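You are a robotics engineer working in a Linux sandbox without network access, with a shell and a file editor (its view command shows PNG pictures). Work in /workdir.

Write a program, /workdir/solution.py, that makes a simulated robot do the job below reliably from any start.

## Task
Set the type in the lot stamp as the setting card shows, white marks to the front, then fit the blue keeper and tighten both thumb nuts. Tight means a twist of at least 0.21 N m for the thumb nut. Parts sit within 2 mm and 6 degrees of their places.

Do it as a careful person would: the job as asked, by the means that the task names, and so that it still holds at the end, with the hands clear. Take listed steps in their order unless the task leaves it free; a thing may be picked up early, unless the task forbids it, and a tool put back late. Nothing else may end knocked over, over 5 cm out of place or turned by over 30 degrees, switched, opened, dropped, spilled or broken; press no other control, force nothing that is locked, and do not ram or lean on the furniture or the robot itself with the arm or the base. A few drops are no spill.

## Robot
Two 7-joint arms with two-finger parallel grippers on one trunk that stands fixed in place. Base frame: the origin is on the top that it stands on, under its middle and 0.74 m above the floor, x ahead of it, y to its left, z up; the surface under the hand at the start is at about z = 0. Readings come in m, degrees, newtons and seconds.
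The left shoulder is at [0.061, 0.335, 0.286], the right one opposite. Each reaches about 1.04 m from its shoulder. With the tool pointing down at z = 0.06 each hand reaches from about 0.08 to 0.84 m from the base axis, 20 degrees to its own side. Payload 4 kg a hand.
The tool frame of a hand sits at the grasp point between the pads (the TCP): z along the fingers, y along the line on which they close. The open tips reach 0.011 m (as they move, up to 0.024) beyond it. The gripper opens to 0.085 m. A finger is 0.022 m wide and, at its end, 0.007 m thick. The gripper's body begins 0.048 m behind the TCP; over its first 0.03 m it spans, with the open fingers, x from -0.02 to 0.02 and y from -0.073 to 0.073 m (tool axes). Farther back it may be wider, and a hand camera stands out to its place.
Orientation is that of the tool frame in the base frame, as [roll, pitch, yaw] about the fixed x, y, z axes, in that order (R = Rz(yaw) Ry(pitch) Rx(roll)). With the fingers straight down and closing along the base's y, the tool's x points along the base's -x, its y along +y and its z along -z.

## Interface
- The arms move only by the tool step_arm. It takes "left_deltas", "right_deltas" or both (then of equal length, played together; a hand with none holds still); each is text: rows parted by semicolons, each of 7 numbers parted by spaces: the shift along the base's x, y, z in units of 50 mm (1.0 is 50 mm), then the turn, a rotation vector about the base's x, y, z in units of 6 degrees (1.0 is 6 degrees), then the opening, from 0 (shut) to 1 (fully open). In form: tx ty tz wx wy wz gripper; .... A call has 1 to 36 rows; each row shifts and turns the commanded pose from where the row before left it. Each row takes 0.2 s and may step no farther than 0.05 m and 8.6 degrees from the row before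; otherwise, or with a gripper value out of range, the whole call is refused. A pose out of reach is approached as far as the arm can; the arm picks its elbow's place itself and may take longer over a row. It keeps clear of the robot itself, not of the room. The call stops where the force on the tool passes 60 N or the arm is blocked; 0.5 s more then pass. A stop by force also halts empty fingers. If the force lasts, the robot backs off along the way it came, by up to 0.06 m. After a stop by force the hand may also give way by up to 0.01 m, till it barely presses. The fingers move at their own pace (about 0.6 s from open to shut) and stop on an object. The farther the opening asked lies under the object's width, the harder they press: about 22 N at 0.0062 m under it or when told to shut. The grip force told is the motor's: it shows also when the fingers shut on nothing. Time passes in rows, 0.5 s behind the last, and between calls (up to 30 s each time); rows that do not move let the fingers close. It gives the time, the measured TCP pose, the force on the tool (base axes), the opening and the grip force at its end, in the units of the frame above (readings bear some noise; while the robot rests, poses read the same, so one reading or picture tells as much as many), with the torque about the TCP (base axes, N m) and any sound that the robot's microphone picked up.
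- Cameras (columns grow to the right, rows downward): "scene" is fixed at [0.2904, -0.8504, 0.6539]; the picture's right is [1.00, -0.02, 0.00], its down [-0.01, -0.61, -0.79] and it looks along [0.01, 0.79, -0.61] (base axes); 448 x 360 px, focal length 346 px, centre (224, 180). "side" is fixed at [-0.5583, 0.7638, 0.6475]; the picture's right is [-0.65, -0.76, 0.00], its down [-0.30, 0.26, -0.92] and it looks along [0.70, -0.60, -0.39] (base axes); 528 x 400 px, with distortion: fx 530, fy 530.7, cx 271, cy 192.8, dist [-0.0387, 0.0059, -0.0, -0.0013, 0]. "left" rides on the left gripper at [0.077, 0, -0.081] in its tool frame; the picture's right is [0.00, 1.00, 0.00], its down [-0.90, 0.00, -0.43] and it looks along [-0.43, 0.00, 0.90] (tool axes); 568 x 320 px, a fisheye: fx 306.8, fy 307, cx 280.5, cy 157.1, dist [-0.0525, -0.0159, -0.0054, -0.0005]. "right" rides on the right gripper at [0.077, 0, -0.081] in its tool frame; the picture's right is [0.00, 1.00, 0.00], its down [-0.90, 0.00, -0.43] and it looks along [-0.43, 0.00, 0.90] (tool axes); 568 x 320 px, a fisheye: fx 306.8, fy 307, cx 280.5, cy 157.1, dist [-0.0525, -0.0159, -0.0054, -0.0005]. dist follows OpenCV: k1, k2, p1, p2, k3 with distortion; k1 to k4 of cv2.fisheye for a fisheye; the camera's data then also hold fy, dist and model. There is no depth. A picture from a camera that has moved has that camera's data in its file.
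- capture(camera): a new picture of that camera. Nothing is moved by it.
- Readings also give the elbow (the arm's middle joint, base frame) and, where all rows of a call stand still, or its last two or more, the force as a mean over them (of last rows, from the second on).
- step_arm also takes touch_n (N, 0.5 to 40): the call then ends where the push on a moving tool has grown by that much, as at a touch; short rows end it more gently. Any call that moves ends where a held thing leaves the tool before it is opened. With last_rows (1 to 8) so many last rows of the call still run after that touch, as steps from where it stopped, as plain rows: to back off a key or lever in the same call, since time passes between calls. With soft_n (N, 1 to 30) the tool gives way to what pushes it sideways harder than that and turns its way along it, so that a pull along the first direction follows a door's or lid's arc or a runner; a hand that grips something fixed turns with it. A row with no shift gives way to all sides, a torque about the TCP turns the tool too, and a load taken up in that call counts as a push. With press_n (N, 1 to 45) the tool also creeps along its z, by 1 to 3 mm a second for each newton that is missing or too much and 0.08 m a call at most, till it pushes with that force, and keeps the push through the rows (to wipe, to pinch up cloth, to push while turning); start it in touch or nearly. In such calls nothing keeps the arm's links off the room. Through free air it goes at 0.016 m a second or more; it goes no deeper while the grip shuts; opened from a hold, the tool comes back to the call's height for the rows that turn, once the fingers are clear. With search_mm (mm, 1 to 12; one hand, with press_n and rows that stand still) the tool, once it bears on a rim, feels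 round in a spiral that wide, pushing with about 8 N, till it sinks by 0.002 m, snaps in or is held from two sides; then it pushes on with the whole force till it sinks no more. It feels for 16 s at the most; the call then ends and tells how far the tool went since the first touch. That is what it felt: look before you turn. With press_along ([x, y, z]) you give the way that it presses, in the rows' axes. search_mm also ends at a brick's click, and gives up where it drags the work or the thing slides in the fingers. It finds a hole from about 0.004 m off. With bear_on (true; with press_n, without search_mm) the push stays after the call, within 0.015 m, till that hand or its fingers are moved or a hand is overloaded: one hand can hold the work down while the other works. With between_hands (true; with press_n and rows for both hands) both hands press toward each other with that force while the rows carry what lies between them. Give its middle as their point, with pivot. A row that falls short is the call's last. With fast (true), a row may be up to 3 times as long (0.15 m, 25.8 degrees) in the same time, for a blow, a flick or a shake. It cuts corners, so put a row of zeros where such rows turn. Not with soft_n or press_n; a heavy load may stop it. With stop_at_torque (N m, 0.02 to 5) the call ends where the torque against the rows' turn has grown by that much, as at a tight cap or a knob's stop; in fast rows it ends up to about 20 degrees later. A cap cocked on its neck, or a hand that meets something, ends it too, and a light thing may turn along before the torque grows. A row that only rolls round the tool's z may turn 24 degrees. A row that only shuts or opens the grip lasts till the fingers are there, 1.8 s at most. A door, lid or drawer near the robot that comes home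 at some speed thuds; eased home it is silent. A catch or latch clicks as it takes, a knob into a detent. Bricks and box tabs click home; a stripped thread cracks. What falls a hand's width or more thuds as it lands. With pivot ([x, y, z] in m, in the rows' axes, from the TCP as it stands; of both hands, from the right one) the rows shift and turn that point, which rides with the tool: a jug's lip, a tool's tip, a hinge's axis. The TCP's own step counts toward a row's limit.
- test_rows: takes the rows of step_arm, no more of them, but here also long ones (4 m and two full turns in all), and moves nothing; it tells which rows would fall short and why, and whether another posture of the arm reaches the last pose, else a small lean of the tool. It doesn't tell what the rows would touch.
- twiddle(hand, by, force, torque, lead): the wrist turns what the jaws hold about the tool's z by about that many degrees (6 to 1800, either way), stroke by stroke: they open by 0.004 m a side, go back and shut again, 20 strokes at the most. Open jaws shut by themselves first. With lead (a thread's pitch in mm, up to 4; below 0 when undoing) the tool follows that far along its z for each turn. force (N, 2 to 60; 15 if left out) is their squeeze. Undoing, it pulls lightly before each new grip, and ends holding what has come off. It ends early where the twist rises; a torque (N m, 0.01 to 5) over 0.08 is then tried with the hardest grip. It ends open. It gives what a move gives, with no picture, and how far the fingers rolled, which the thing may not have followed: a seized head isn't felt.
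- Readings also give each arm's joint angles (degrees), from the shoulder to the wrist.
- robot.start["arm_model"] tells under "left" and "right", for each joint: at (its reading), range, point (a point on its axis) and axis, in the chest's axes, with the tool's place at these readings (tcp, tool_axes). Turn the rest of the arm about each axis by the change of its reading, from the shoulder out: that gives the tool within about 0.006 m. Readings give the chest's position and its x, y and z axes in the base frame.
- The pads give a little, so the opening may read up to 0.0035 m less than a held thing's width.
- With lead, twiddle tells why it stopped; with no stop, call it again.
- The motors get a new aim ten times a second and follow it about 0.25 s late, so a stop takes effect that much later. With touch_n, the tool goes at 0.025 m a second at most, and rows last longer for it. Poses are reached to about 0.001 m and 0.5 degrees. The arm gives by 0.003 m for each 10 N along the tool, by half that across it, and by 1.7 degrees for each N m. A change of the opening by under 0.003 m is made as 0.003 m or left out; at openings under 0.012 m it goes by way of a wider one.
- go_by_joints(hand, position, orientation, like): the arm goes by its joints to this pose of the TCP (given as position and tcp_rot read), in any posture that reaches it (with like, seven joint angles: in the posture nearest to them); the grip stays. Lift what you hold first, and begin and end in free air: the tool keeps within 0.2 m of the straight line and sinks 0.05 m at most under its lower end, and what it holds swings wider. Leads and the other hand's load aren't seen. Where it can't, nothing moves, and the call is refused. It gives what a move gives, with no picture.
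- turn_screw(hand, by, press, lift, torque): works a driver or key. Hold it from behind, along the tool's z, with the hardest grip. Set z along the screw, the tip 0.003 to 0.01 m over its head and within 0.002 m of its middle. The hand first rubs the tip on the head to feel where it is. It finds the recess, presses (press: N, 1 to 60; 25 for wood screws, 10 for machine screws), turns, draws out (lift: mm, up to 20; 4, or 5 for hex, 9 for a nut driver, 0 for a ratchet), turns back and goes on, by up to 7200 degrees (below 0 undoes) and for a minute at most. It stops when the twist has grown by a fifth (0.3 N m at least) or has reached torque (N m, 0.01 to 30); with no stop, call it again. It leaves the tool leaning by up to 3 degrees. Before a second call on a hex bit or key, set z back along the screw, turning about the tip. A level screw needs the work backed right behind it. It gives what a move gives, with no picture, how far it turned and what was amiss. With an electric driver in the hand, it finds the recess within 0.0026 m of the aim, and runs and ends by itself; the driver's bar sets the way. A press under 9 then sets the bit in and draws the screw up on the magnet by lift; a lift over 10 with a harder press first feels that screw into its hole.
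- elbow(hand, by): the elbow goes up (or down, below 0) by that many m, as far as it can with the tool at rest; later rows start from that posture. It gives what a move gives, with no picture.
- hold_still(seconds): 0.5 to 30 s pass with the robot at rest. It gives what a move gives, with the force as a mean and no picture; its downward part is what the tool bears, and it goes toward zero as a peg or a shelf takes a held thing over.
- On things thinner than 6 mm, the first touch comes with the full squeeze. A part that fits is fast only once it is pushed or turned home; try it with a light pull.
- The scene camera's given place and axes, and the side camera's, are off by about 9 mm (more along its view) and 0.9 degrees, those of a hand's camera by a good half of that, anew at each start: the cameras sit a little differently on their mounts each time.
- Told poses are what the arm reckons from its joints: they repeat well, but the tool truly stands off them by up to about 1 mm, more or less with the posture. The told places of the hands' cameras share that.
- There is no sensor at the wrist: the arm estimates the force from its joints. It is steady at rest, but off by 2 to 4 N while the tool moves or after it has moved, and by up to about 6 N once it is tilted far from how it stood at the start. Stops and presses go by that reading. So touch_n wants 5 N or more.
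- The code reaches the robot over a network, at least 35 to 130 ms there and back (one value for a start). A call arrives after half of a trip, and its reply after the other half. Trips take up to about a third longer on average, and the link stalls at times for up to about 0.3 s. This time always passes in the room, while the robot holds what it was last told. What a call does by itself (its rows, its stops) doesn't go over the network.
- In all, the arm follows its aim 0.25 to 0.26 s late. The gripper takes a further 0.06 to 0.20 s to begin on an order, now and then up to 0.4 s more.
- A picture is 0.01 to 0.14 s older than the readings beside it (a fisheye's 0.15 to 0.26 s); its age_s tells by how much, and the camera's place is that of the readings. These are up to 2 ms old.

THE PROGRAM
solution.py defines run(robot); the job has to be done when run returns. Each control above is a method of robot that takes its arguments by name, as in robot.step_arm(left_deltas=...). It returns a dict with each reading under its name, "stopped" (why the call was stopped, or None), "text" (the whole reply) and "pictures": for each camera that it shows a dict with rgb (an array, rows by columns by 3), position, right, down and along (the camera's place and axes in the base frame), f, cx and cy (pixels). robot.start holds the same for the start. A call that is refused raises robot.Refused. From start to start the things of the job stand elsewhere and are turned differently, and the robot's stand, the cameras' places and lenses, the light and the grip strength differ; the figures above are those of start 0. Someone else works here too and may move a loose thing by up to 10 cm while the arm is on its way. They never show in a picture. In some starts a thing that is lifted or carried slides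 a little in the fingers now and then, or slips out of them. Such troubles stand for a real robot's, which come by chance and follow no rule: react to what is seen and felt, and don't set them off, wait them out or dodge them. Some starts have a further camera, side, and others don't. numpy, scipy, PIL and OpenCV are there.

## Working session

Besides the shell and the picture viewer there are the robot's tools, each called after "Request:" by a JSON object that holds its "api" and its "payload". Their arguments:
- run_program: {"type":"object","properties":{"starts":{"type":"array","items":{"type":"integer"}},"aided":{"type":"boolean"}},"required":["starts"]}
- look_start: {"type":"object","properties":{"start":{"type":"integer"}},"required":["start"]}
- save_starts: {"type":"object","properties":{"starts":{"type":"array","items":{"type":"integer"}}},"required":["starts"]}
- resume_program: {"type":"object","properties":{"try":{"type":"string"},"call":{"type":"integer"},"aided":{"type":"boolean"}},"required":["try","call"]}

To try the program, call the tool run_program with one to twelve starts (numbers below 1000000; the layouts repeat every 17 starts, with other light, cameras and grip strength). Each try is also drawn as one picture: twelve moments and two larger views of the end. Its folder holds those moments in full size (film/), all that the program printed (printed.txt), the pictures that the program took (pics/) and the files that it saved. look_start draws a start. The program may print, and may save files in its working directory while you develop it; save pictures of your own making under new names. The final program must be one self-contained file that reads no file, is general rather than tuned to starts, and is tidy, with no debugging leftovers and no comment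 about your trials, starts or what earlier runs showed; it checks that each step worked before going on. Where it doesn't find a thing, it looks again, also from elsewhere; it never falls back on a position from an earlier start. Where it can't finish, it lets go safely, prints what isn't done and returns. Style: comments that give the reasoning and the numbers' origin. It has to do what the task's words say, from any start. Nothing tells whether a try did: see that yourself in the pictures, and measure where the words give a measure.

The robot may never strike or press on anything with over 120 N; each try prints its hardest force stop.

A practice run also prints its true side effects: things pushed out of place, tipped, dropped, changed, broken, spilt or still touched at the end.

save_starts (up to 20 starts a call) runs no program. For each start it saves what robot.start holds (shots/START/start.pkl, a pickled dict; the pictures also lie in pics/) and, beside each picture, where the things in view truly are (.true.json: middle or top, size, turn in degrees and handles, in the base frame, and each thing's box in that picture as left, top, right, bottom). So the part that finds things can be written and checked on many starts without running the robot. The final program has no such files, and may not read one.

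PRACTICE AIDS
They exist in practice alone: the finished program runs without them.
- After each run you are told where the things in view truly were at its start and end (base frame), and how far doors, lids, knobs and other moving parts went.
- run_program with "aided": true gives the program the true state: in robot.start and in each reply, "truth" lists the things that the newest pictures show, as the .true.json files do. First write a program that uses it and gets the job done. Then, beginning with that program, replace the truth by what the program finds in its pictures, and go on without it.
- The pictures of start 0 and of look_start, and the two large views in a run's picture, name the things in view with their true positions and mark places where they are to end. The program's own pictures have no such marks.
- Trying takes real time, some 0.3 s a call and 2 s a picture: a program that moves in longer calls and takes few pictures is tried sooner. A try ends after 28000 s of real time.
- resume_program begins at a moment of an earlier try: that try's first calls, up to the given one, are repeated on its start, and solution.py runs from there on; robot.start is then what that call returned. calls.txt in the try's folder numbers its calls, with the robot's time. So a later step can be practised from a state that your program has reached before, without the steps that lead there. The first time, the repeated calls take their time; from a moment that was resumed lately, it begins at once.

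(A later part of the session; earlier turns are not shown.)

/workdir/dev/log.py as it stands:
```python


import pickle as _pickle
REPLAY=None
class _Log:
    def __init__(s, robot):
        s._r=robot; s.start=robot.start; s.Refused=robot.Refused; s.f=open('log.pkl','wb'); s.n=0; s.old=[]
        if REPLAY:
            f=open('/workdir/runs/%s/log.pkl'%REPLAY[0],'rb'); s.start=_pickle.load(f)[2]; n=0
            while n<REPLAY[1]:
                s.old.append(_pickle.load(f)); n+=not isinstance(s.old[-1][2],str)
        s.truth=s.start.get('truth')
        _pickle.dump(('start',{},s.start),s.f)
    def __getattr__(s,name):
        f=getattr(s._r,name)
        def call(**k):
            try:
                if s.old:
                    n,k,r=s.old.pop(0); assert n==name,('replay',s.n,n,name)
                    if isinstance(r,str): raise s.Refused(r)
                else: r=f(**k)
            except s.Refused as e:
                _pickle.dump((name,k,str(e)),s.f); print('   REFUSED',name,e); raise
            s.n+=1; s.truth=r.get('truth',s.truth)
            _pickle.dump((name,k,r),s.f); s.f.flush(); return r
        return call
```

```bash
cd /workdir && ls && wc -l src/*.py && cat build.sh
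```

```text
build.sh
d1.txt
d2.txt
data.py
dev
drops.py
dry.py
dump.py
dump2.py
e.py
ed.py
fitchase.py
geo.py
he_left0.npy
kin.py
lay.py
lg.py
lg2.py
lg3.py
lib0.py
m.png
m1.py
m2.png
m2.py
mock.py
pics
replay.py
runs
shots
show.py
sm.sh
sol.py
sol_keep.py
solution.py
src
src_bak1
src_bak2
start0
t1.py
t10.py
t11.py
t12.py
t13.py
t14.py
t15.py
t16.py
t17.py
t18.py
t19.py
t2.py
t20.py
t21.py
t22.py
t23.py
t24.py
t25.py
t26.py
t27.py
t28.py
t29.py
t3.py
t30.py
t31.py
t32.py
t33.py
t4.py
t5.py
t6.py
t7.py
t8.py
t9.py
tr.py
    16 src/00_head.py
   344 src/10_geometry.py
   524 src/20_vision.py
   383 src/30_arm.py
    88 src/40_room.py
   324 src/50_survey.py
   219 src/60_grasp.py
   474 src/70_job.py
  2372 total
#!/bin/bash
cd /workdir; cat src/*.py > solution.py
if [ -n "$1" ]; then cat dev/log.py "$@" >> solution.py; fi
cat src/*.py > sol.py
python3 -c "import ast;ast.parse(open('solution.py').read())"
```

```bash
cd /workdir && cat src/00_head.py src/10_*.py
```

```text
"""Set the lot stamp: type and spacers as the card shows, then keeper and thumb nuts."""

import collections
import functools
import heapq
import itertools

import cv2
import numpy as np
from numpy.linalg import norm
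from scipy.optimize import linear_sum_assignment
from scipy.spatial.transform import Rotation


class Trouble(Exception):
    """A step did not work; the caller may try another way."""


# --------------------------------------------------------------------------
# Poses: 4 x 4 matrices, lengths in metres, angles in degrees
# --------------------------------------------------------------------------

X, Y, Z = np.eye(3)


def pose(position=(0, 0, 0), rotation=np.eye(3)):
    result = np.eye(4)
    result[:3, :3], result[:3, 3] = rotation, position
    return result


def shift(x=0.0, y=0.0, z=0.0):
    return pose((x, y, z))


def rotation_of(vector):
    return cv2.Rodrigues(np.asarray(vector, float))[0]


def turn(axis, degrees):
    return pose(rotation=rotation_of(np.radians(degrees) * np.asarray(axis, float)))


def nudge(six):
    """The pose made of a shift and a rotation vector (radians)."""
    return pose(six[:3], rotation_of(six[3:6]))


def inverse(frame):
    return pose(-frame[:3, 3] @ frame[:3, :3], frame[:3, :3].T)


def carry(frame, points):
    """Points given in a frame, expressed in that frame's parent."""
    return np.asarray(points, float) @ frame[:3, :3].T + frame[:3, 3]


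def difference(start, end):
    """Shift and rotation vector, in the parent's axes, that lead from start to end."""
    spin = Rotation.from_matrix(end[:3, :3] @ start[:3, :3].T).as_rotvec()
    return end[:3, 3] - start[:3, 3], spin


def advance(start, move, spin):
    return pose(start[:3, 3] + move, rotation_of(spin) @ start[:3, :3])


def between(start, end, stride, swing):
    """Poses on the straight way to end, at most stride metres and swing degrees apart."""
    move, spin = difference(start, end)
    count = int(np.ceil(max(norm(move) / stride, np.degrees(norm(spin)) / swing, 1e-6)))
    return [advance(start, move * k / count, spin * k / count) for k in range(1, count + 1)]


def levelled(frame, z=0.0):
    """The upright pose at height z with this frame's place and heading."""
    return flat(*frame[:2, 3], heading(frame), z)


def at_height(frame, z):
    return shift(z=z - frame[2, 3]) @ frame


def heading(frame):
    return np.degrees(np.arctan2(frame[1, 0], frame[0, 0]))


def lean(frame):
    """Angle between a frame's z and the vertical."""
    return np.degrees(np.arccos(np.clip(frame[2, 2], -1, 1)))


def flat(x, y, yaw=0.0, z=0.0):
    return shift(x, y, z) @ turn(Z, yaw)


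def apart(one, other):
    """The distance between two frames as seen from above."""
    return norm(one[:2, 3] - other[:2, 3])


# Turns an upright frame into a tool that points down, its camera on the +x side.
DOWN = turn(X, 180)


class Shape:
    """A rigid thing: solids that collide and hide, and edges that pictures show."""

    def __init__(self, boxes=(), posts=(), lines=(), rings=(), spacing=0.003):
        """boxes: (low corner, high corner); posts: upright cylinders (x, y, radius,
        bottom, top); lines: (end, end); rings: level circles (x, y, z, radius)."""
        self.boxes = [(np.array(low, float), np.array(high, float)) for low, high in boxes]
        self.posts = list(posts)
        points, tangents = [np.zeros((0, 3))], [np.zeros((0, 3))]
        for a, b in lines:
            a, b = np.array(a, float), np.array(b, float)
            length = norm(b - a)
            # Stay off the corners, where two edges blur into one another.
            end = min(0.0015 / length, 0.5)
            steps = np.linspace(end, 1 - end, max(1, round(length / spacing)))
            points.append(a + steps[:, None] * (b - a))
            tangents.append(np.tile((b - a) / length, (len(steps), 1)))
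        for x, y, z, radius in rings:
            angle = np.linspace(0, 2 * np.pi, max(12, round(6.3 * radius / spacing)), False)
            cos, sin = np.cos(angle), np.sin(angle)
            points.append(np.column_stack([x + radius * cos, y + radius * sin, z + 0 * cos]))
            tangents.append(np.column_stack([-sin, cos, 0 * cos]))
        self.points, self.tangents = np.vstack(points), np.vstack(tangents)
        self.hulls = self.solids()
        self.corners = np.vstack(self.hulls)
        self.middle = (self.corners.min(0) + self.corners.max(0)) / 2
        self.radius = norm(self.corners - self.middle, axis=1).max()

    def core(self):
        """Points that lie over 2.5 mm deep inside the solids."""
        low, high = self.corners.min(0) + 0.003, self.corners.max(0) - 0.003
        grid = np.array(list(itertools.product(*map(np.arange, low, high, [0.0035] * 3))))
        return grid[self.distance(grid) < -0.0025]

    def span(self, frame):
        """The lowest and the highest level that the shape reaches at frame."""
        levels = carry(frame, self.corners)[:, 2]
        return levels.min(), levels.max()

    def distance(self, points):
        """Signed distance of points (own frame) from the solids."""
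        best = np.full(points.shape[:-1], np.inf)
        gaps = [np.maximum(low - points, points - high) for low, high in self.boxes]
        for x, y, radius, bottom, top in self.posts:
            outward = np.hypot(points[..., 0] - x, points[..., 1] - y) - radius
            upward = np.maximum(bottom - points[..., 2], points[..., 2] - top)
            gaps.append(np.stack([outward, upward], -1))
        for gap in gaps:
            outside = norm(np.maximum(gap, 0), axis=-1)
            best = np.minimum(best, outside + np.minimum(gap.max(-1), 0))
        return best

    def hides(self, eye, points, grow):
        """Which points (own frame) lie behind the solids, grown by so much, seen from eye."""
        ray = points - eye + 1e-12
        hidden = np.zeros(len(points), bool)
        for low, high in self.boxes:
            a, b = (low - grow - eye) / ray, (high + grow - eye) / ray
            enter, leave = np.minimum(a, b).max(1), np.maximum(a, b).min(1)
            hidden |= (enter < leave) & (enter < 1) & (leave > 0)
        for x, y, radius, bottom, top in self.posts:
            offset = eye[:2] - (x, y)
            square = (ray[:, :2] ** 2).sum(1)
            middle = -(ray[:, :2] @ offset) / square
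            half = np.sqrt(np.maximum(
                middle ** 2 - (offset @ offset - (radius + grow) ** 2) / square, 0))
            a, b = (bottom - grow - eye[2]) / ray[:, 2], (top + grow - eye[2]) / ray[:, 2]
            enter = np.maximum(middle - half, np.minimum(a, b))
            leave = np.minimum(middle + half, np.maximum(a, b))
            hidden |= (enter < leave) & (enter < 1) & (leave > 0)
        return hidden

    def solids(self):
        """For each solid, points whose convex hull it is."""
        circle = np.linspace(0, 2 * np.pi, 16, False)
        return ([np.array(list(itertools.product(*zip(low, high)))) for low, high in self.boxes]
                + [np.array([(x + radius * np.cos(a), y + radius * np.sin(a), z)
                             for a in circle for z in (bottom, top)])
                   for x, y, radius, bottom, top in self.posts])


def block(length, width, bottom, top, x=0.0, y=0.0):
    return (x - length / 2, y - width / 2, bottom), (x + length / 2, y + width / 2, top)


def rectangle(length, width, z, x=0.0, y=0.0):
    corners = [(x + a * length / 2, y + b * width / 2, z)
               for a, b in ((-1, -1), (1, -1), (1, 1), (-1, 1))]
    return list(zip(corners, corners[1:] + corners[:1]))


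def uprights(length, width, bottom, top):
    return [((x, y, bottom), (x, y, top))
            for x in (-length / 2, length / 2) for y in (-width / 2, width / 2)]


# --------------------------------------------------------------------------
# The parts. Their sizes were measured by fitting these outlines to hand-camera
# pictures. Each frame has its origin under the part's middle, x along the row
# of type from pocket 1 to pocket 12, y to the back and z up.
# --------------------------------------------------------------------------

CHASE_TOP, BOSS_TOP, STUD_TOP, POCKET_FLOOR = 0.0326, 0.046, 0.066, 0.020
POCKETS = (np.arange(12) - 5.5) * 0.017
STUDS = (-0.122, 0.122)
CHASE_SOLIDS = dict(
    boxes=[block(0.280, 0.056, 0, CHASE_TOP)],
    posts=[post for x in STUDS
           for post in ((x, 0, 0.0125, 0, BOSS_TOP), (x, 0, 0.004, 0, STUD_TOP))])
CHASE_OUTLINE = Shape(**CHASE_SOLIDS, lines=rectangle(0.280, 0.056, CHASE_TOP), spacing=0.004)
FULL_CHASE = Shape(**CHASE_SOLIDS, lines=rectangle(0.280, 0.056, CHASE_TOP),
                   rings=[(x, 0, *ring) for x in STUDS
                          for ring in ((BOSS_TOP, 0.0125), (STUD_TOP, 0.004))])
CHASE = Shape(
    **CHASE_SOLIDS,
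    lines=rectangle(0.280, 0.056, CHASE_TOP)
    + [line for x in POCKETS for line in rectangle(0.0148, 0.0208, CHASE_TOP, x)],
    rings=[(x, 0, BOSS_TOP, 0.0125) for x in STUDS])

SHANK = (0.014, 0.020, 0.026)       # of type and spacers: along the row, across it, height
HEAD_WIDTH = 0.015


def slug(height):
    """A piece of type or a spacer: a shank with two shoulders and a narrower head."""
    thick, wide, shoulder = SHANK
    half = [(wide / 2, 0), (wide / 2, shoulder), (HEAD_WIDTH / 2, shoulder),
            (HEAD_WIDTH / 2, height)]
    profile = half + [(-y, z) for y, z in half[::-1]]
    lines = [((-thick / 2, y, z), (thick / 2, y, z)) for y, z in profile]
    lines += [((x, *a), (x, *b)) for a, b in zip(profile, profile[1:] + profile[:1])
              for x in (-thick / 2, thick / 2)]
    return Shape([block(thick, wide, 0, shoulder), block(thick, HEAD_WIDTH, 0, height)],
                 lines=lines, spacing=0.0015)


TYPE_HEIGHT, SPACER_HEIGHT = 0.038, 0.034
TYPE, SPACER = slug(TYPE_HEIGHT), slug(SPACER_HEIGHT)

HOLDER_FLOOR, HOLDER_TOP = 0.008, 0.016
HOLDER_SEATS = (np.arange(5) - 2) * 0.042
HOLDER = Shape([block(0.206, 0.040, 0, HOLDER_TOP)], spacing=0.004,
               lines=rectangle(0.206, 0.040, HOLDER_TOP) + rectangle(0.206, 0.040, 0))

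KEEPER_WIDTH, KEEPER_THICK = 0.044, 0.008
KEEPER_TOP = BOSS_TOP + KEEPER_THICK


def plate(bottom):
    """The keeper: a bar with a slot for the heads of the type and a hole for each stud."""
    top = bottom + KEEPER_THICK
    return Shape([block(0.276, 0.0135, bottom, top, y=y) for y in (-0.01525, 0.01525)]
                 + [block(0.0345, KEEPER_WIDTH, bottom, top, x=x) for x in (-0.12075, 0.12075)],
                 lines=[line for z in (bottom, top) for line
                        in rectangle(0.276, KEEPER_WIDTH, z) + rectangle(0.207, 0.017, z)],
                 rings=[(x, 0, top, 0.0052) for x in STUDS])


KEEPER, COVERED_CHASE = plate(0), plate(BOSS_TOP)

# What shows of a stud once the keeper is on: its end, and the hole that it comes out of.
STUD_END = Shape(posts=[(0, 0, 0.004, KEEPER_TOP, STUD_TOP - 0.0004),
                        (0, 0, 0.005, KEEPER_TOP, KEEPER_TOP)])

NUT_WIDTH, NUT_HEIGHT = 0.028, 0.016
NUT = Shape(posts=[(0, 0, NUT_WIDTH / 2, 0, NUT_HEIGHT)], spacing=0.002,
            rings=[(0, 0, z, r) for z in (0, NUT_HEIGHT) for r in (0.0134, 0.0049)])

# The heights at which a part can rest flat: bench, holder, chase and the tops of set type.
LEVELS = np.array([0, HOLDER_FLOOR, HOLDER_TOP, POCKET_FLOOR, CHASE_TOP, BOSS_TOP,
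                   KEEPER_TOP, POCKET_FLOOR + TYPE_HEIGHT + 0.001])

# The card leans back by 30 degrees. Its frame has its origin in the middle of the lower
# edge, y up the sheet and z out of it; the solid takes in the prop behind it.
CARD_STANCE = shift(z=0.0057) @ turn(X, 60)
CELLS, CELL_SIZE = (np.arange(12) - 5.5) * 0.0327, (0.0305, 0.044)
FRONT_ROW, MIRRORED_ROW = 0.081, 0.177
CARD = Shape([block(0.420, 0.306, -0.17, 0, y=0.147)], spacing=0.008,
             lines=rectangle(0.420, 0.300, 0, y=0.150)
             + [line for x, y in itertools.product(CELLS, (FRONT_ROW, MIRRORED_ROW))
                for line in rectangle(*CELL_SIZE, 0, x, y)])


class Thing:
    """A shape at a pose in the base frame."""

    def __init__(self, shape, frame, name=""):
        self.shape, self.frame, self.name = shape, frame, name
        self.glyph = None       # of a piece of type: its sign, as the card prints it,
        self.face = None        # its face, as seen between the fingers,
        self.tumbled = False    # and whether its front has yet to be found
        self.set_aside = False  # whether it has been put on a free spot for a better grasp

    @property
    def middle(self):
        return carry(self.frame, self.shape.middle)

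    def distance(self, points):
        return self.shape.distance(carry(inverse(self.frame), points))

    def hides(self, eye, points, grow):
        back = inverse(self.frame)
        return self.shape.hides(carry(back, eye), carry(back, points), grow)


# --------------------------------------------------------------------------
# The gripper, in its tool frame
# --------------------------------------------------------------------------

FULL_OPENING = 0.085


def tip_reach(opening):
    """How far the fingertips reach past the TCP: 11 mm when open, 24 mm when shut,
    on the arc of a 62 mm link."""
    return 0.024 - 0.062 + np.sqrt(0.062 ** 2 - (opening / 2 - 0.0045) ** 2)


def finger_boxes(opening):
    """Pad, finger back and linkage on either side, as (low corner, high corner)."""
    tip, gap = tip_reach(opening), opening / 2
    one_side = [((-0.011, gap, tip - 0.038), (0.011, gap + 0.007, tip)),
                ((-0.008, gap + 0.004, tip - 0.040), (0.008, gap + 0.014, tip - 0.012)),
                ((-0.018, gap, -0.060), (0.018, gap + 0.036, tip - 0.034))]
    return one_side + [((low[0], -high[1], low[2]), (high[0], -low[1], high[2]))
                       for low, high in one_side]


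def box_points(low, high, spacing):
    """Points all over a box's surface."""
    axes = [np.linspace(a, b, int(np.ceil((b - a) / spacing)) + 1) for a, b in zip(low, high)]
    grid = np.array(list(itertools.product(*axes)))
    return grid[(np.isclose(grid, low) | np.isclose(grid, high)).any(1)]


# The rest of the hand, as the side camera shows it, with about 5 mm to spare: knuckle
# housing, camera block, cable block, the wrist's own camera and the wrist.
HAND_BODY = np.vstack(
    [box_points(low, high, 0.013) for low, high in (
        ((-0.025, -0.065, -0.080), (0.025, 0.065, -0.045)),
        ((0.050, -0.025, -0.122), (0.107, 0.025, -0.072)),
        ((-0.063, -0.020, -0.125), (-0.040, 0.020, -0.070)),
        ((0.040, -0.050, -0.175), (0.085, 0.050, -0.135)))]
    + [[(0.048 * np.cos(a), 0.048 * np.sin(a), z) for a in np.linspace(0, 2 * np.pi, 20, False)]
       for z in np.r_[-0.31:-0.2:0.03, -0.19:-0.07:0.014]])


@functools.lru_cache
def hand_points(opening):
    """Points over the whole hand; close together on the pads, which work in tight places."""
    boxes = finger_boxes(opening)
    return np.vstack([box_points(low, high, spacing)
                      for (low, high), spacing in zip(boxes, (0.0056, 0.008, 0.013) * 2)]
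                     + [HAND_BODY])
```

```bash
cd /workdir && cat src/20_vision.py
```

```text
# --------------------------------------------------------------------------
# Pictures and outline fitting
# --------------------------------------------------------------------------

# Colours as log(red / green) + i log(blue / green), less the same for the bench's mat:
# that takes out both the light's strength and the camera's cast. Medians over many pictures.
GREY, WOOD, BRASS, BLUE = 0.18 + 0.14j, 0.39 - 0.09j, 0.38 - 0.52j, -0.15 + 0.32j
COLOURS = {TYPE: GREY, SPACER: BRASS, NUT: BRASS, KEEPER: BLUE}


def camera_pose(picture):
    axes = np.column_stack([picture["right"], picture["down"], picture["along"]])
    left, _, right = np.linalg.svd(axes)
    return pose(picture["position"], left @ right)


class View:
    """One picture of a hand camera, with the state of that hand."""

    def __init__(self, picture, arm, opening):
        self.rgb = np.asarray(picture["rgb"], np.float32)
        self.arm, self.opening = arm, opening
        self.told = camera_pose(picture)
        self.tool = self.told @ inverse(arm.mount)
        self.focal = np.array([picture["f"], picture.get("fy", picture["f"])])
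        self.centre = np.array([picture["cx"], picture["cy"]])
        self.warp = np.r_[np.asarray(picture["dist"])[3::-1], 1.0]
        self.clear = self.clear_pixels()
        red, green, blue = cv2.split(np.log(cv2.GaussianBlur(self.rgb, (0, 0), 0.8) + 4))
        tint = red - green + 1j * (blue - green)
        # The mat is the bright one of the green things; the wall behind it is a dark green.
        mat = (tint.real < -0.12) & (tint.imag < -0.02) & (self.clear > 0)
        mat = mat & (green > np.percentile(green[mat], 80) - 0.5) if mat.any() else self.clear > 0
        self.tint = tint - np.median(tint.real[mat]) - 1j * np.median(tint.imag[mat])
        self.light = green - np.median(green[mat])

    @property
    def camera(self):
        return self.told @ self.arm.mount_error

    @property
    def eye(self):
        return self.camera[:3, 3]

    def project(self, points, camera=None):
        """Pixels of points in the base frame, by OpenCV's fisheye model."""
        local = carry(inverse(self.camera if camera is None else camera), points)
        radius = np.hypot(local[..., 0], local[..., 1]) + 1e-12
        # Beyond 80 degrees the model's polynomial would fold back into the picture.
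        angle = np.minimum(np.arctan2(radius, local[..., 2]), 1.4)
        scale = angle * np.polyval(self.warp, angle ** 2) / radius
        return self.centre + self.focal * local[..., :2] * scale[..., None]

    def rays(self, pixels):
        """Unit directions in the base frame of pixels."""
        offset = (np.asarray(pixels, float) - self.centre) / self.focal
        radius = norm(offset, axis=-1) + 1e-12
        angle = radius
        for _ in range(8):
            angle = np.minimum(radius / np.polyval(self.warp, angle ** 2), 1.4)
        local = np.concatenate([offset * (np.sin(angle) / radius)[..., None],
                                np.cos(angle)[..., None]], -1)
        return local @ self.camera[:3, :3].T

    def on_level(self, pixels, z):
        """Where the pixels' rays meet the level plane at height z."""
        rays = self.rays(pixels)
        return self.eye + rays * ((z - self.eye[2]) / np.minimum(rays[..., 2], -1e-3))[..., None]

    def clear_pixels(self):
        """1 where the picture shows the room: not the fingers, the rim or the dark corners."""
        rows, columns = self.rgb.shape[:2]
        mask = np.zeros((rows, columns), np.float32)
        cv2.circle(mask, (round(self.centre[0]), round(self.centre[1])), 290, 1, -1)
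        mask[:3], mask[-3:], mask[:, :3], mask[:, -3:] = 0, 0, 0, 0
        grow = self.arm.mount_doubt
        for low, high in finger_boxes(self.opening):
            corners = Shape([(np.array(low) - grow, np.array(high) + grow)]).corners
            pixels = self.project(carry(self.tool, corners)).round().astype(np.int32)
            cv2.fillConvexPoly(mask, cv2.convexHull(pixels), 0)
        return mask

    def shows(self, colour):
        """For each pixel, from -1 if it is not of that colour to 1 if it is; 0 if hidden."""
        ratio = self.tint / colour
        # Brass and wood lie 40 degrees of hue apart; paper, steel and type all count as grey.
        share = np.clip(1.2 * ratio.real, 0, 1) * (
            np.abs(np.angle(ratio)) < np.radians(30 if colour == GREY else 20))
        return ((2 * share - 1) * self.clear).astype(np.float32)

    def sees(self, points, others=()):
        """Which points are in the clear part of the picture and behind none of the others."""
        seen = sample(self.clear, self.project(points), cv2.INTER_NEAREST) > 0
        for other in others:
            seen &= ~other.hides(self.eye, points, 0.0008)
        return seen

    def paint(self, points, image=None):
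        return sample(self.rgb if image is None else image, self.project(points))


def sample(image, pixels, method=cv2.INTER_LINEAR):
    """An image's values at an array of (column, row) pixels; 0 outside it."""
    pixels = np.asarray(pixels, np.float32)
    count = pixels.size // 2
    # OpenCV takes a map of at most 32767 rows and columns.
    table = np.zeros((count // 1024 + 1, 1024, 2), np.float32)
    table.reshape(-1, 2)[:count] = pixels.reshape(-1, 2)
    values = cv2.remap(image, table, None, method)
    values = values.reshape(-1, *image.shape[2:])[:count]
    return values.reshape(*pixels.shape[:-1], *image.shape[2:])


class Edges:
    """The edges of a thing as found in one view, within reach pixels of where they should be."""

    def __init__(self, view, shape, frame, reach, others=()):
        points = carry(frame, shape.points)
        seen = view.sees(points, others)
        seen &= ~Thing(shape, frame).hides(view.eye, points, -0.0001)
        points, tangents = points[seen], shape.tangents[seen] @ frame[:3, :3].T
        pixels = view.project(points)
        along = view.project(points + 1e-4 * tangents) - pixels
        along /= norm(along, axis=1, keepdims=True) + 1e-12
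        normal = np.column_stack([-along[:, 1], along[:, 0]])

        # The colour profile across each edge, averaged over 4 px along it against the grain.
        steps = np.arange(-reach - 1, reach + 1.01, 0.25)
        across = pixels[:, None] + steps[None, :, None] * normal[:, None]
        profile = np.mean([sample(view.rgb, across + k * along[:, None], cv2.INTER_CUBIC)
                           for k in (-1.5, -0.5, 0.5, 1.5)], 0)
        slope, steps = norm(profile[:, 4:] - profile[:, :-4], axis=2), steps[2:-2]
        peaks = np.zeros_like(slope)
        peaks[:, 1:-1] = (slope[:, 1:-1] >= slope[:, :-2]) & (slope[:, 1:-1] > slope[:, 2:])
        # The strongest step wins, with a leaning to the nearer ones.
        merit = slope * peaks * np.exp(-0.5 * (steps / (0.8 * reach)) ** 2)
        index, best = np.arange(len(points)), np.clip(merit.argmax(1), 1, len(steps) - 2)
        before, top, after = (slope[index, best + k] for k in (-1, 0, 1))
        vertex = np.clip(0.5 * (before - after) / (before - 2 * top + after - 1e-9), -1, 1)
        offset = steps[best] + 0.25 * vertex
        found = (top > 7) & (peaks[index, best] > 0)    # grain makes steps of up to 7 levels

        self.view, self.expected = view, len(points)
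        self.points, self.normal = shape.points[seen][found], normal[found]
        self.pixels = pixels[found] + offset[found, None] * self.normal

    def errors(self, frame, camera=None):
        pixels = self.view.project(carry(frame, self.points), camera)
        return ((pixels - self.pixels) * self.normal).sum(1)


def adjust(errors, values, spread, scale):
    """Robust least squares. spread is each value's prior deviation from 0 (0 keeps it fixed);
    errors much above scale pixels count as wrong matches."""
    values, spread = np.array(values, float), np.asarray(spread, float)
    free = np.flatnonzero(spread > 0)
    for _ in range(4):
        base = errors(values)
        slopes = np.column_stack([(errors(values + 1e-6 * np.eye(len(values))[k]) - base) / 1e-6
                                  for k in free])
        weighted = slopes.T / (1 + (base / scale) ** 2)
        prior = 1 / spread[free] ** 2
        values[free] -= np.linalg.solve(weighted @ slopes + np.diag(prior),
                                        weighted @ base + prior * values[free])
    return values


def loose(x=0.0, y=0.0, z=0.0, roll=0.0, pitch=0.0, yaw=0.0):
    """How far a pose may be off, along and about three axes (metres, degrees)."""
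    return np.r_[x, y, z, np.radians([roll, pitch, yaw])]


def support_of(errors, found):
    """The share of the visible edge points that lie within a pixel of an edge in the pictures."""
    return (np.abs(errors) < 1).sum() / max(sum(edges.expected for edges in found), 20)


def fit(shape, frame, views, spread, reaches=(4, 2.5, 1.5, 1.5), others=(), pivot=None):
    """Move a shape onto its edges in the views, about a pivot (a pose; its own frame if left
    out). Gives the new frame and its support."""
    pivot = frame if pivot is None else pivot
    local, change = inverse(pivot) @ frame, np.zeros(6)
    for reach in reaches:
        found = [Edges(view, shape, pivot @ nudge(change) @ local, reach, others)
                 for view in views]

        def errors(values):
            moved = pivot @ nudge(values) @ local
            return np.concatenate([edges.errors(moved) for edges in found])

        change = adjust(errors, change, spread, reach / 4)
    return pivot @ nudge(change) @ local, support_of(errors(change), found)


def calibrate(arm, chase, views):
    """Find how the arm's camera truly sits on its mount, together with the chase's pose,
    from views of the chase from several sides. Gives that pose and the fit's support."""
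    # The mount is told to about 5 mm and half a degree; twice that leaves it free.
    spread = np.r_[loose(0.010, 0.010, 0.015, 1, 1, 1), loose(0.02, 0.02, 0.0002, 0, 0, 5)]
    stages = [(CHASE_OUTLINE, 10), (CHASE_OUTLINE, 5), (CHASE, 3), (CHASE, 2), (CHASE, 1.5)]

    def errors(values):
        return np.concatenate([edges.errors(chase @ nudge(values[6:]),
                                            edges.view.told @ nudge(values)) for edges in found])

    # From over half a pocket off the fit settles on the wrong pockets, so it gets nine starts.
    results = []
    for offset in itertools.product((0, -0.008, 0.008), (0, -0.008, 0.008), [0]):
        drift = np.mean([view.told[:3, :3] @ offset for view in views], 0) @ chase[:3, :3]
        values = np.r_[offset, 0, 0, 0, drift[:2], 0, 0, 0, 0]
        for shape, reach in stages:
            arm.mount_error = nudge(values)
            found = [Edges(view, shape, chase @ nudge(values[6:]), reach) for view in views]
            values = adjust(errors, values, spread, reach / 4)
        results.append((support_of(errors(values), found), values))
    support, values = max(results, key=lambda result: result[0])
    arm.mount_error = nudge(values)
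    return chase @ nudge(values[6:]), support


def find_bars(views, colour, size, level, yaws=range(0, 180, 3), open_back=False):
    """Flat rectangles of a colour and size (length, width) at a level, the clearest first,
    as (contrast, frame); contrast is 1 for a whole one with other colours all round it.
    With open_back the colour may go on behind the rectangle."""
    cell, rim = 0.004, 0.016
    (length, width), origin = size, np.array([-0.2, -0.9])
    grid = origin + cell * np.stack(np.meshgrid(np.arange(300), np.arange(450)), -1)
    points = np.dstack([grid, np.full(grid.shape[:2], level)])
    total, weight = 0, 0.1
    for view in views:
        # Steep, near views are sharper, and less is hidden in them.
        trust = norm(points - view.eye, axis=2) ** -4
        total = total + trust * view.paint(points, view.shows(colour))
        weight = weight + trust * view.paint(points, view.clear)
    plan = (total / weight).astype(np.float32)

    steps = cell * np.arange(-round(length / cell / 2) - 8, round(length / cell / 2) + 9)
    offsets = steps[None] + 1j * steps[:, None]
    contrasts = []
    for yaw in yaws:
        local = offsets * np.exp(-1j * np.radians(yaw))
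        outside = np.maximum(np.abs(local.real) - length / 2, np.abs(local.imag) - width / 2)
        inside = np.clip(0.5 - outside / cell, 0, 1)
        ring = (outside > cell) & (outside < rim + cell) & ((local.imag < 0) | (not open_back))
        contrasts.append(cv2.filter2D(plan, -1, inside / inside.sum() - ring / ring.sum()) / 2)
    best, angle = np.max(contrasts, 0), np.argmax(contrasts, 0)
    bars = []
    while best.max() > 0.3 and len(bars) < 6:
        peak = np.unravel_index(best.argmax(), best.shape)
        bars.append((best[peak], flat(*grid[peak], yaws[angle[peak]])))
        local = np.abs(carry(inverse(bars[-1][1]), points))
        best[(local[..., 0] < 0.8 * length) & (local[..., 1] < width)] = 0
    return bars


def appearance(view, shape, known):
    """For each pixel, from 0 to 1, how much it looks like a part of this shape that is none of
    the known ones."""
    image = np.maximum(view.shows(COLOURS[shape]), 0)
    if shape is TYPE:
        # Steel is as grey, but type is always darker than what it lies on, once its white
        # signs are taken out: they are up to 3 mm or 5 px wide.
        dark = -cv2.morphologyEx(view.light, cv2.MORPH_OPEN, np.ones((5, 5)))
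        image = np.clip(0.6 * dark + 0.4 * np.maximum(image, dark - 0.5), 0, 1) * view.clear
    for thing in known:
        if COLOURS.get(thing.shape) == COLOURS[shape]:
            outline = cv2.convexHull(view.project(carry(thing.frame, thing.shape.corners))
                                     .round().astype(np.int32))
            cv2.fillConvexPoly(image, outline, 0)
            cv2.polylines(image, [outline], True, 0, 2)
    return image


def short_things(view, image):
    """An image without what is over 70 mm long, like the bench's edge: no small part is."""
    half = int(0.035 * view.focal[0] / view.eye[2])
    long = np.zeros_like(image)
    for angle in np.radians(range(0, 180, 12)):
        end = np.round(half * np.array([np.cos(angle), np.sin(angle)])).astype(int)
        stick = cv2.line(np.zeros((2 * half + 1,) * 2, np.uint8), half - end, half + end, 1)
        long = np.maximum(long, cv2.dilate(cv2.erode(image, stick), stick[::-1, ::-1]))
    return image - long


def blobs(views, images, points, others):
    """At each point, how clearly the images show a patch of a small part's size there."""
    total, count = 0, 0.4
    for view, image in zip(views, images):
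        scale = view.focal[0] / view.eye[2]
        fine, coarse = (cv2.GaussianBlur(image, (0, 0), size * scale) for size in (0.005, 0.014))
        trust = view.sees(points, others) * (view.eye[2] / norm(points - view.eye, axis=1)) ** 2
        total, count = total + trust * view.paint(points, fine - coarse), count + trust
    return total / count


def lattice(middle, reach, step, levels):
    steps = np.arange(-reach, reach + step / 2, step)
    return np.stack(np.meshgrid(middle[0] + steps, middle[1] + steps, levels), -1).reshape(-1, 3)


def match(shape, frame, moves, views, images):
    """For the shape at frame shifted by each of the moves, by how much the images are
    stronger within its silhouette than just outside, times the root of its area (in metres):
    a silhouette that is too large then does as badly as one that is too small."""
    cover = 0
    middle = carry(frame, shape.middle)
    for view, image in zip(views, images):
        scale = view.focal[0] / norm(middle - view.eye)
        centre, places = view.project(middle), view.project(middle + moves)
        half = int(1.3 * scale * shape.radius) + 7
        margin = int(np.abs(places - centre).max()) + 2
        stencil = np.zeros((2 * half + 1,) * 2, np.float32)
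        for hull in shape.hulls:
            pixels = (view.project(carry(frame, hull)) - centre + half) * 16
            cv2.fillConvexPoly(stencil, cv2.convexHull(pixels.astype(np.int32)), 1, shift=4)
        ring = cv2.dilate(stencil, np.ones((9, 9))) - stencil
        stencil = (stencil / stencil.sum() - ring / ring.sum()) * np.sqrt(stencil.sum())
        window = cv2.getRectSubPix(image, (2 * (half + margin) + 1,) * 2, tuple(centre))
        overlap = cv2.matchTemplate(window, stencil, cv2.TM_CCORR)
        cover = cover + sample(overlap, places - centre + margin) / scale / len(views)
    return cover


def stances(shape):
    """The turns in which a part may come to rest, and whether it then needs a prop."""
    if shape is KEEPER:
        # One end on a stud tilts it by 14 degrees; its heading is roughly known.
        return [(turn(Z, yaw) @ turn(Y, pitch) @ turn(X, roll), bool(pitch or roll))
                for yaw in (-4, -2, 0, 2, 4) for pitch in range(-16, 17, 4)
                for roll in range(-60, 61, 15)]
    if shape is NUT:
        attitudes = [(0, X, 0), *itertools.product((20, 40, 65, 90), [X], range(0, 360, 30))]
    else:
        attitudes = [*itertools.product((0, 180), [X], range(0, 180, 15)), *itertools.product(
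            (15, 35, 55, 72, 90, 108, 130, 155), (X, Y), range(0, 360, 15))]
    return [(turn(Z, yaw) @ turn(axis, tilt), tilt % 90 > 0) for tilt, axis, yaw in attitudes]


def is_sunk(part, known):
    """Whether a part would be inside another thing. Chase and holders are open down the middle."""
    for thing in known:
        local = carry(inverse(thing.frame) @ part.frame, part.shape.core)
        solid = (np.abs(local[:, 1]) > SHANK[1] / 2) | (thing.shape not in (CHASE, HOLDER))
        if (solid & (thing.shape.distance(local) < 0)).any():
            return True
    return False


def recognise(shapes, place, views, known):
    """The part near a place (a pose) that best explains the views; how clearly it stands out
    in them (0 to 1); and the support of its outline."""
    images = [appearance(view, shapes[0], known) for view in views]
    reach = 0.03 if KEEPER in shapes else 0.01
    if KEEPER not in shapes:
        points = lattice(place[:2, 3], 0.024, 0.003, np.arange(0.006, 0.08, 0.003))
        place = pose(points[blobs(views, images, points, ()).argmax()])
    trials = {False: [], True: []}
    for shape in shapes:
        for attitude, propped in stances(shape):
            frame = place @ attitude @ shift(*-shape.middle)
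            bottom = shape.span(frame)[0]
            # Unpropped, it lies on one of the level tops that there are.
            heights = reach * np.linspace(-1.2, 1.2, 13) if propped else LEVELS - bottom
            heights = heights[(np.abs(heights) < 2 * reach) & (heights > -bottom - 0.002)]
            if not len(heights):
                continue
            moves = lattice((0, 0), reach, reach / 10, heights)
            cover = match(shape, frame, moves, views, images)
            for height in [moves[cover.argmax(), 2]] if propped else heights:
                best = np.where(moves[:, 2] == height, cover, -1).argmax()
                trials[propped].append((cover[best], Thing(shape, pose(moves[best]) @ frame)))
    results = []
    for propped, found in trials.items():
        spread = loose(0.004, 0.004, 0.003, 10, 10, 10) if propped else loose(0.004, 0.004, yaw=10)
        parts = (part for _, part in sorted(found, key=lambda trial: -trial[0]))
        for part in itertools.islice((part for part in parts if not is_sunk(part, known)), 12):
            part.frame, support = fit(part.shape, part.frame, views, spread, others=known,
                                      pivot=pose(part.middle))
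            # The small parts show about as much as a square of 25 mm.
            cover = match(part.shape, part.frame, np.zeros((1, 3)), views, images)[0] / 0.025
            results.append((part, cover, support, propped))
    most = max([0.1] + [result[1] for result in results])
    # A propped pose has more freedom to fit by chance, so it must do clearly better.
    return max(results, key=lambda r: 2 * r[1] / most + r[2] - 0.12 * r[3],
               default=(None, 0, 0))[:3]


PRINT_STEP = 0.00025    # what a pixel measures in a straightened picture of a face
# Where a piece of type bears its white mark and its mirrored face; z points out of each.
MARK, FACE = shift(0, -SHANK[1] / 2, 0.019) @ turn(X, 90), shift(z=TYPE_HEIGHT + 0.001)


def straighten(view, face, width, height, step=PRINT_STEP, image=None):
    """A flat face (a frame, z out of it) as seen from straight in front."""
    across, up = (step * (np.arange(n) - (n - 1) / 2) for n in (round(width / step),
                                                                round(height / step)))
    grid = np.stack(np.meshgrid(across, -up, [0]), -1)[:, :, 0]
    return view.paint(carry(face, grid), image)


def card_glyph(view, cell):
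    """The white sign in one of the card's cells, cut to its bounds; None for a spacer's cell."""
    size = (CELL_SIZE[0] - 0.004, CELL_SIZE[1] - 0.008, 0.0004)
    if straighten(view, cell, *size, view.shows(BRASS)).mean() > 0:
        return None
    grey = straighten(view, cell, *size).mean(2)
    dark, bright = np.percentile(grey, (20, 98))
    grey = np.clip((grey - dark) / (bright - dark + 1e-6), 0, 1).astype(np.float32)
    count, labels, stats, _ = cv2.connectedComponentsWithStats((grey > 0.5).astype(np.uint8))
    if count < 2:
        raise Trouble("a cell of the card is blank")
    x, y, width, height, _ = stats[1 + stats[1:, 4].argmax()]
    return grey[y:y + height, x:x + width]


def faces(view, face, others=()):
    """How squarely a view shows a face of 10 mm; 0 if that is edge on, turned away or hidden."""
    ray = view.eye - face[:3, 3]
    square = ray @ face[:3, 2] / norm(ray)
    rim = carry(face, lattice((0, 0), 0.005, 0.005, [0.001]))
    return square if square > 0.27 and view.sees(rim, others).all() else 0


def print_match(view, face, sign, height):
    """How well a face shows a sign of that height, -1 to 1. Fonts differ in width, and a
    slanting view smears the sign along its height and may show it 3 mm too high or low."""
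    patch, scores = straighten(view, face, 0.0155, 0.020).mean(2).astype(np.float32), []
    for stretch in (0.8, 0.9, 1.0, 1.1):
        rows = round(height / PRINT_STEP)
        columns = min(round(stretch * rows * sign.shape[1] / sign.shape[0]), 48)
        template = np.zeros((56, 50), np.float32)
        top, left = (56 - rows) // 2, (50 - columns) // 2
        template[top:top + rows, left:left + columns] = cv2.resize(sign, (columns, rows))
        template = cv2.GaussianBlur(template, (0, 0), 1.5, sigmaY=1.5 / faces(view, face))
        scores.append(cv2.matchTemplate(patch, template, cv2.TM_CCOEFF_NORMED).max())
    return max(scores)


def resemblance(glyph, frame, views):
    """How well a piece of type at frame shows a sign, -1 to 1. Its mirrored face is seen
    better, but the mark is in the card's own font, so the two count alike."""
    means = []
    for face, sign, height in (frame @ MARK, glyph, 0.0100), (frame @ FACE, glyph[:, ::-1], 0.0117):
        seen = [view for view in views if faces(view, face)]
        weights = [(faces(view, face) / norm(view.eye - face[:3, 3])) ** 2 for view in seen]
        if seen:
            means.append(np.average([print_match(view, face, sign, height) for view in seen],
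                                    weights=weights))
    return np.mean(means or 0)


def marking(frame, views, others):
    """Above 0 if a piece of type has its white mark where frame says, below 0 if on the other
    side, 0 if neither side shows. The face cannot tell: some signs look alike both ways."""
    evidence = 0
    for view, way in itertools.product(views, (1, -1)):
        side = frame @ turn(Z, 90 - 90 * way) @ MARK
        mark, ground = (straighten(view, side, *size, image=view.light)
                        for size in ((0.009, 0.010), (0.013, 0.013)))
        # In log brightness a mark stands out by 0.6 to 1.8, the grain of a back by about 0.25.
        contrast = np.percentile(mark, 95) - np.percentile(ground, 10)
        evidence += way * faces(view, side, others) * np.clip(contrast - 0.55, -0.25, 0.25)
    return evidence


def face_of(view, frame, length=0.012, width=0.013):
    return straighten(view, frame @ FACE, length, width, image=view.light)


def follow_face(face, frame, view):
    """Where a piece of type is that should be at frame, by an earlier picture of its face;
    and how well that matches, up to 1."""
    for _ in range(2):
        scores = cv2.matchTemplate(face_of(view, frame, 0.032, 0.017), face, cv2.TM_CCOEFF_NORMED)
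        row, column = np.unravel_index(scores.argmax(), scores.shape) - np.add(scores.shape, -1) / 2
        move = frame[:3, :3] @ (column, -row, 0) * PRINT_STEP
        # In a slanting view a slide downward looks like a shift towards the camera. Parts slide
        # the way their weight pulls, so a marked shift that way is taken for a slide.
        ray = (frame @ FACE)[:3, 3] + move - view.eye
        along = ray * -(move[:2] @ ray[:2]) / (ray[:2] @ ray[:2])
        frame = pose(move + along * (along[2] < -0.0009)) @ frame
    return frame, scores.max()


def find_stud(view, frame):
    """How far a stud is from where a frame under it says; None if that is over 7 mm.
    Its whole outline against the blue keeper counts, since its top may look like its side."""
    moves = lattice((0, 0), 0.007, 0.00025, [0])
    # The nut in the fingers comes right up to the stud in the picture, and must not count.
    brass = cv2.dilate(view.shows(BRASS), np.ones((3, 3))) > 0
    steel = np.clip(1 - (view.tint / BLUE).real, 0, 1) * ~brass
    cover = match(STUD_END, frame, moves, [view], [steel.astype(np.float32)])
    # It shows as much as a square of 4 to 6 mm would, the keeper's edges under 3 mm.
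    return moves[cover.argmax()] if cover.max() > 0.0033 else None


def darkness(frame, views, others):
    """How dark the flanks of a piece of type at frame are: 1 for black, 0 for the mat's
    brightness. In a picture they have under a third of that, an empty pocket over half."""
    flank = [(SHANK[0] / 2 + 0.0002, y, z) for y in (-0.005, 0, 0.005)
             for z in np.arange(0.003, 0.036, 0.004)]
    light = [np.zeros(0)]
    for view, way in itertools.product(views, (0, 180)):
        side = frame @ turn(Z, way)
        ray = view.eye - side[:3, 3]
        if ray @ side[:3, 0] > 0.25 * norm(ray):
            points = carry(side, flank)
            light.append(view.paint(points, view.light)[view.sees(points, others)])
    light = np.concatenate(light)
    return 1 - np.exp(np.median(light)) if len(light) > 5 else 1


def likeness(part, frame, views, others=()):
    """How clearly the views show the part at frame, up to 1: standing type by its sign, the
    rest by colour."""
    if part.shape is TYPE and lean(frame) < 25 and not part.tumbled:
        return min(resemblance(part.glyph, frame, views), darkness(frame, views, others))
    points = carry(frame, part.shape.core)
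    shares = np.concatenate([
        view.paint(points, appearance(view, part.shape, ()))[view.sees(points, others)]
        for view in views])
    return shares.sum() / max(len(shares), 1)
```

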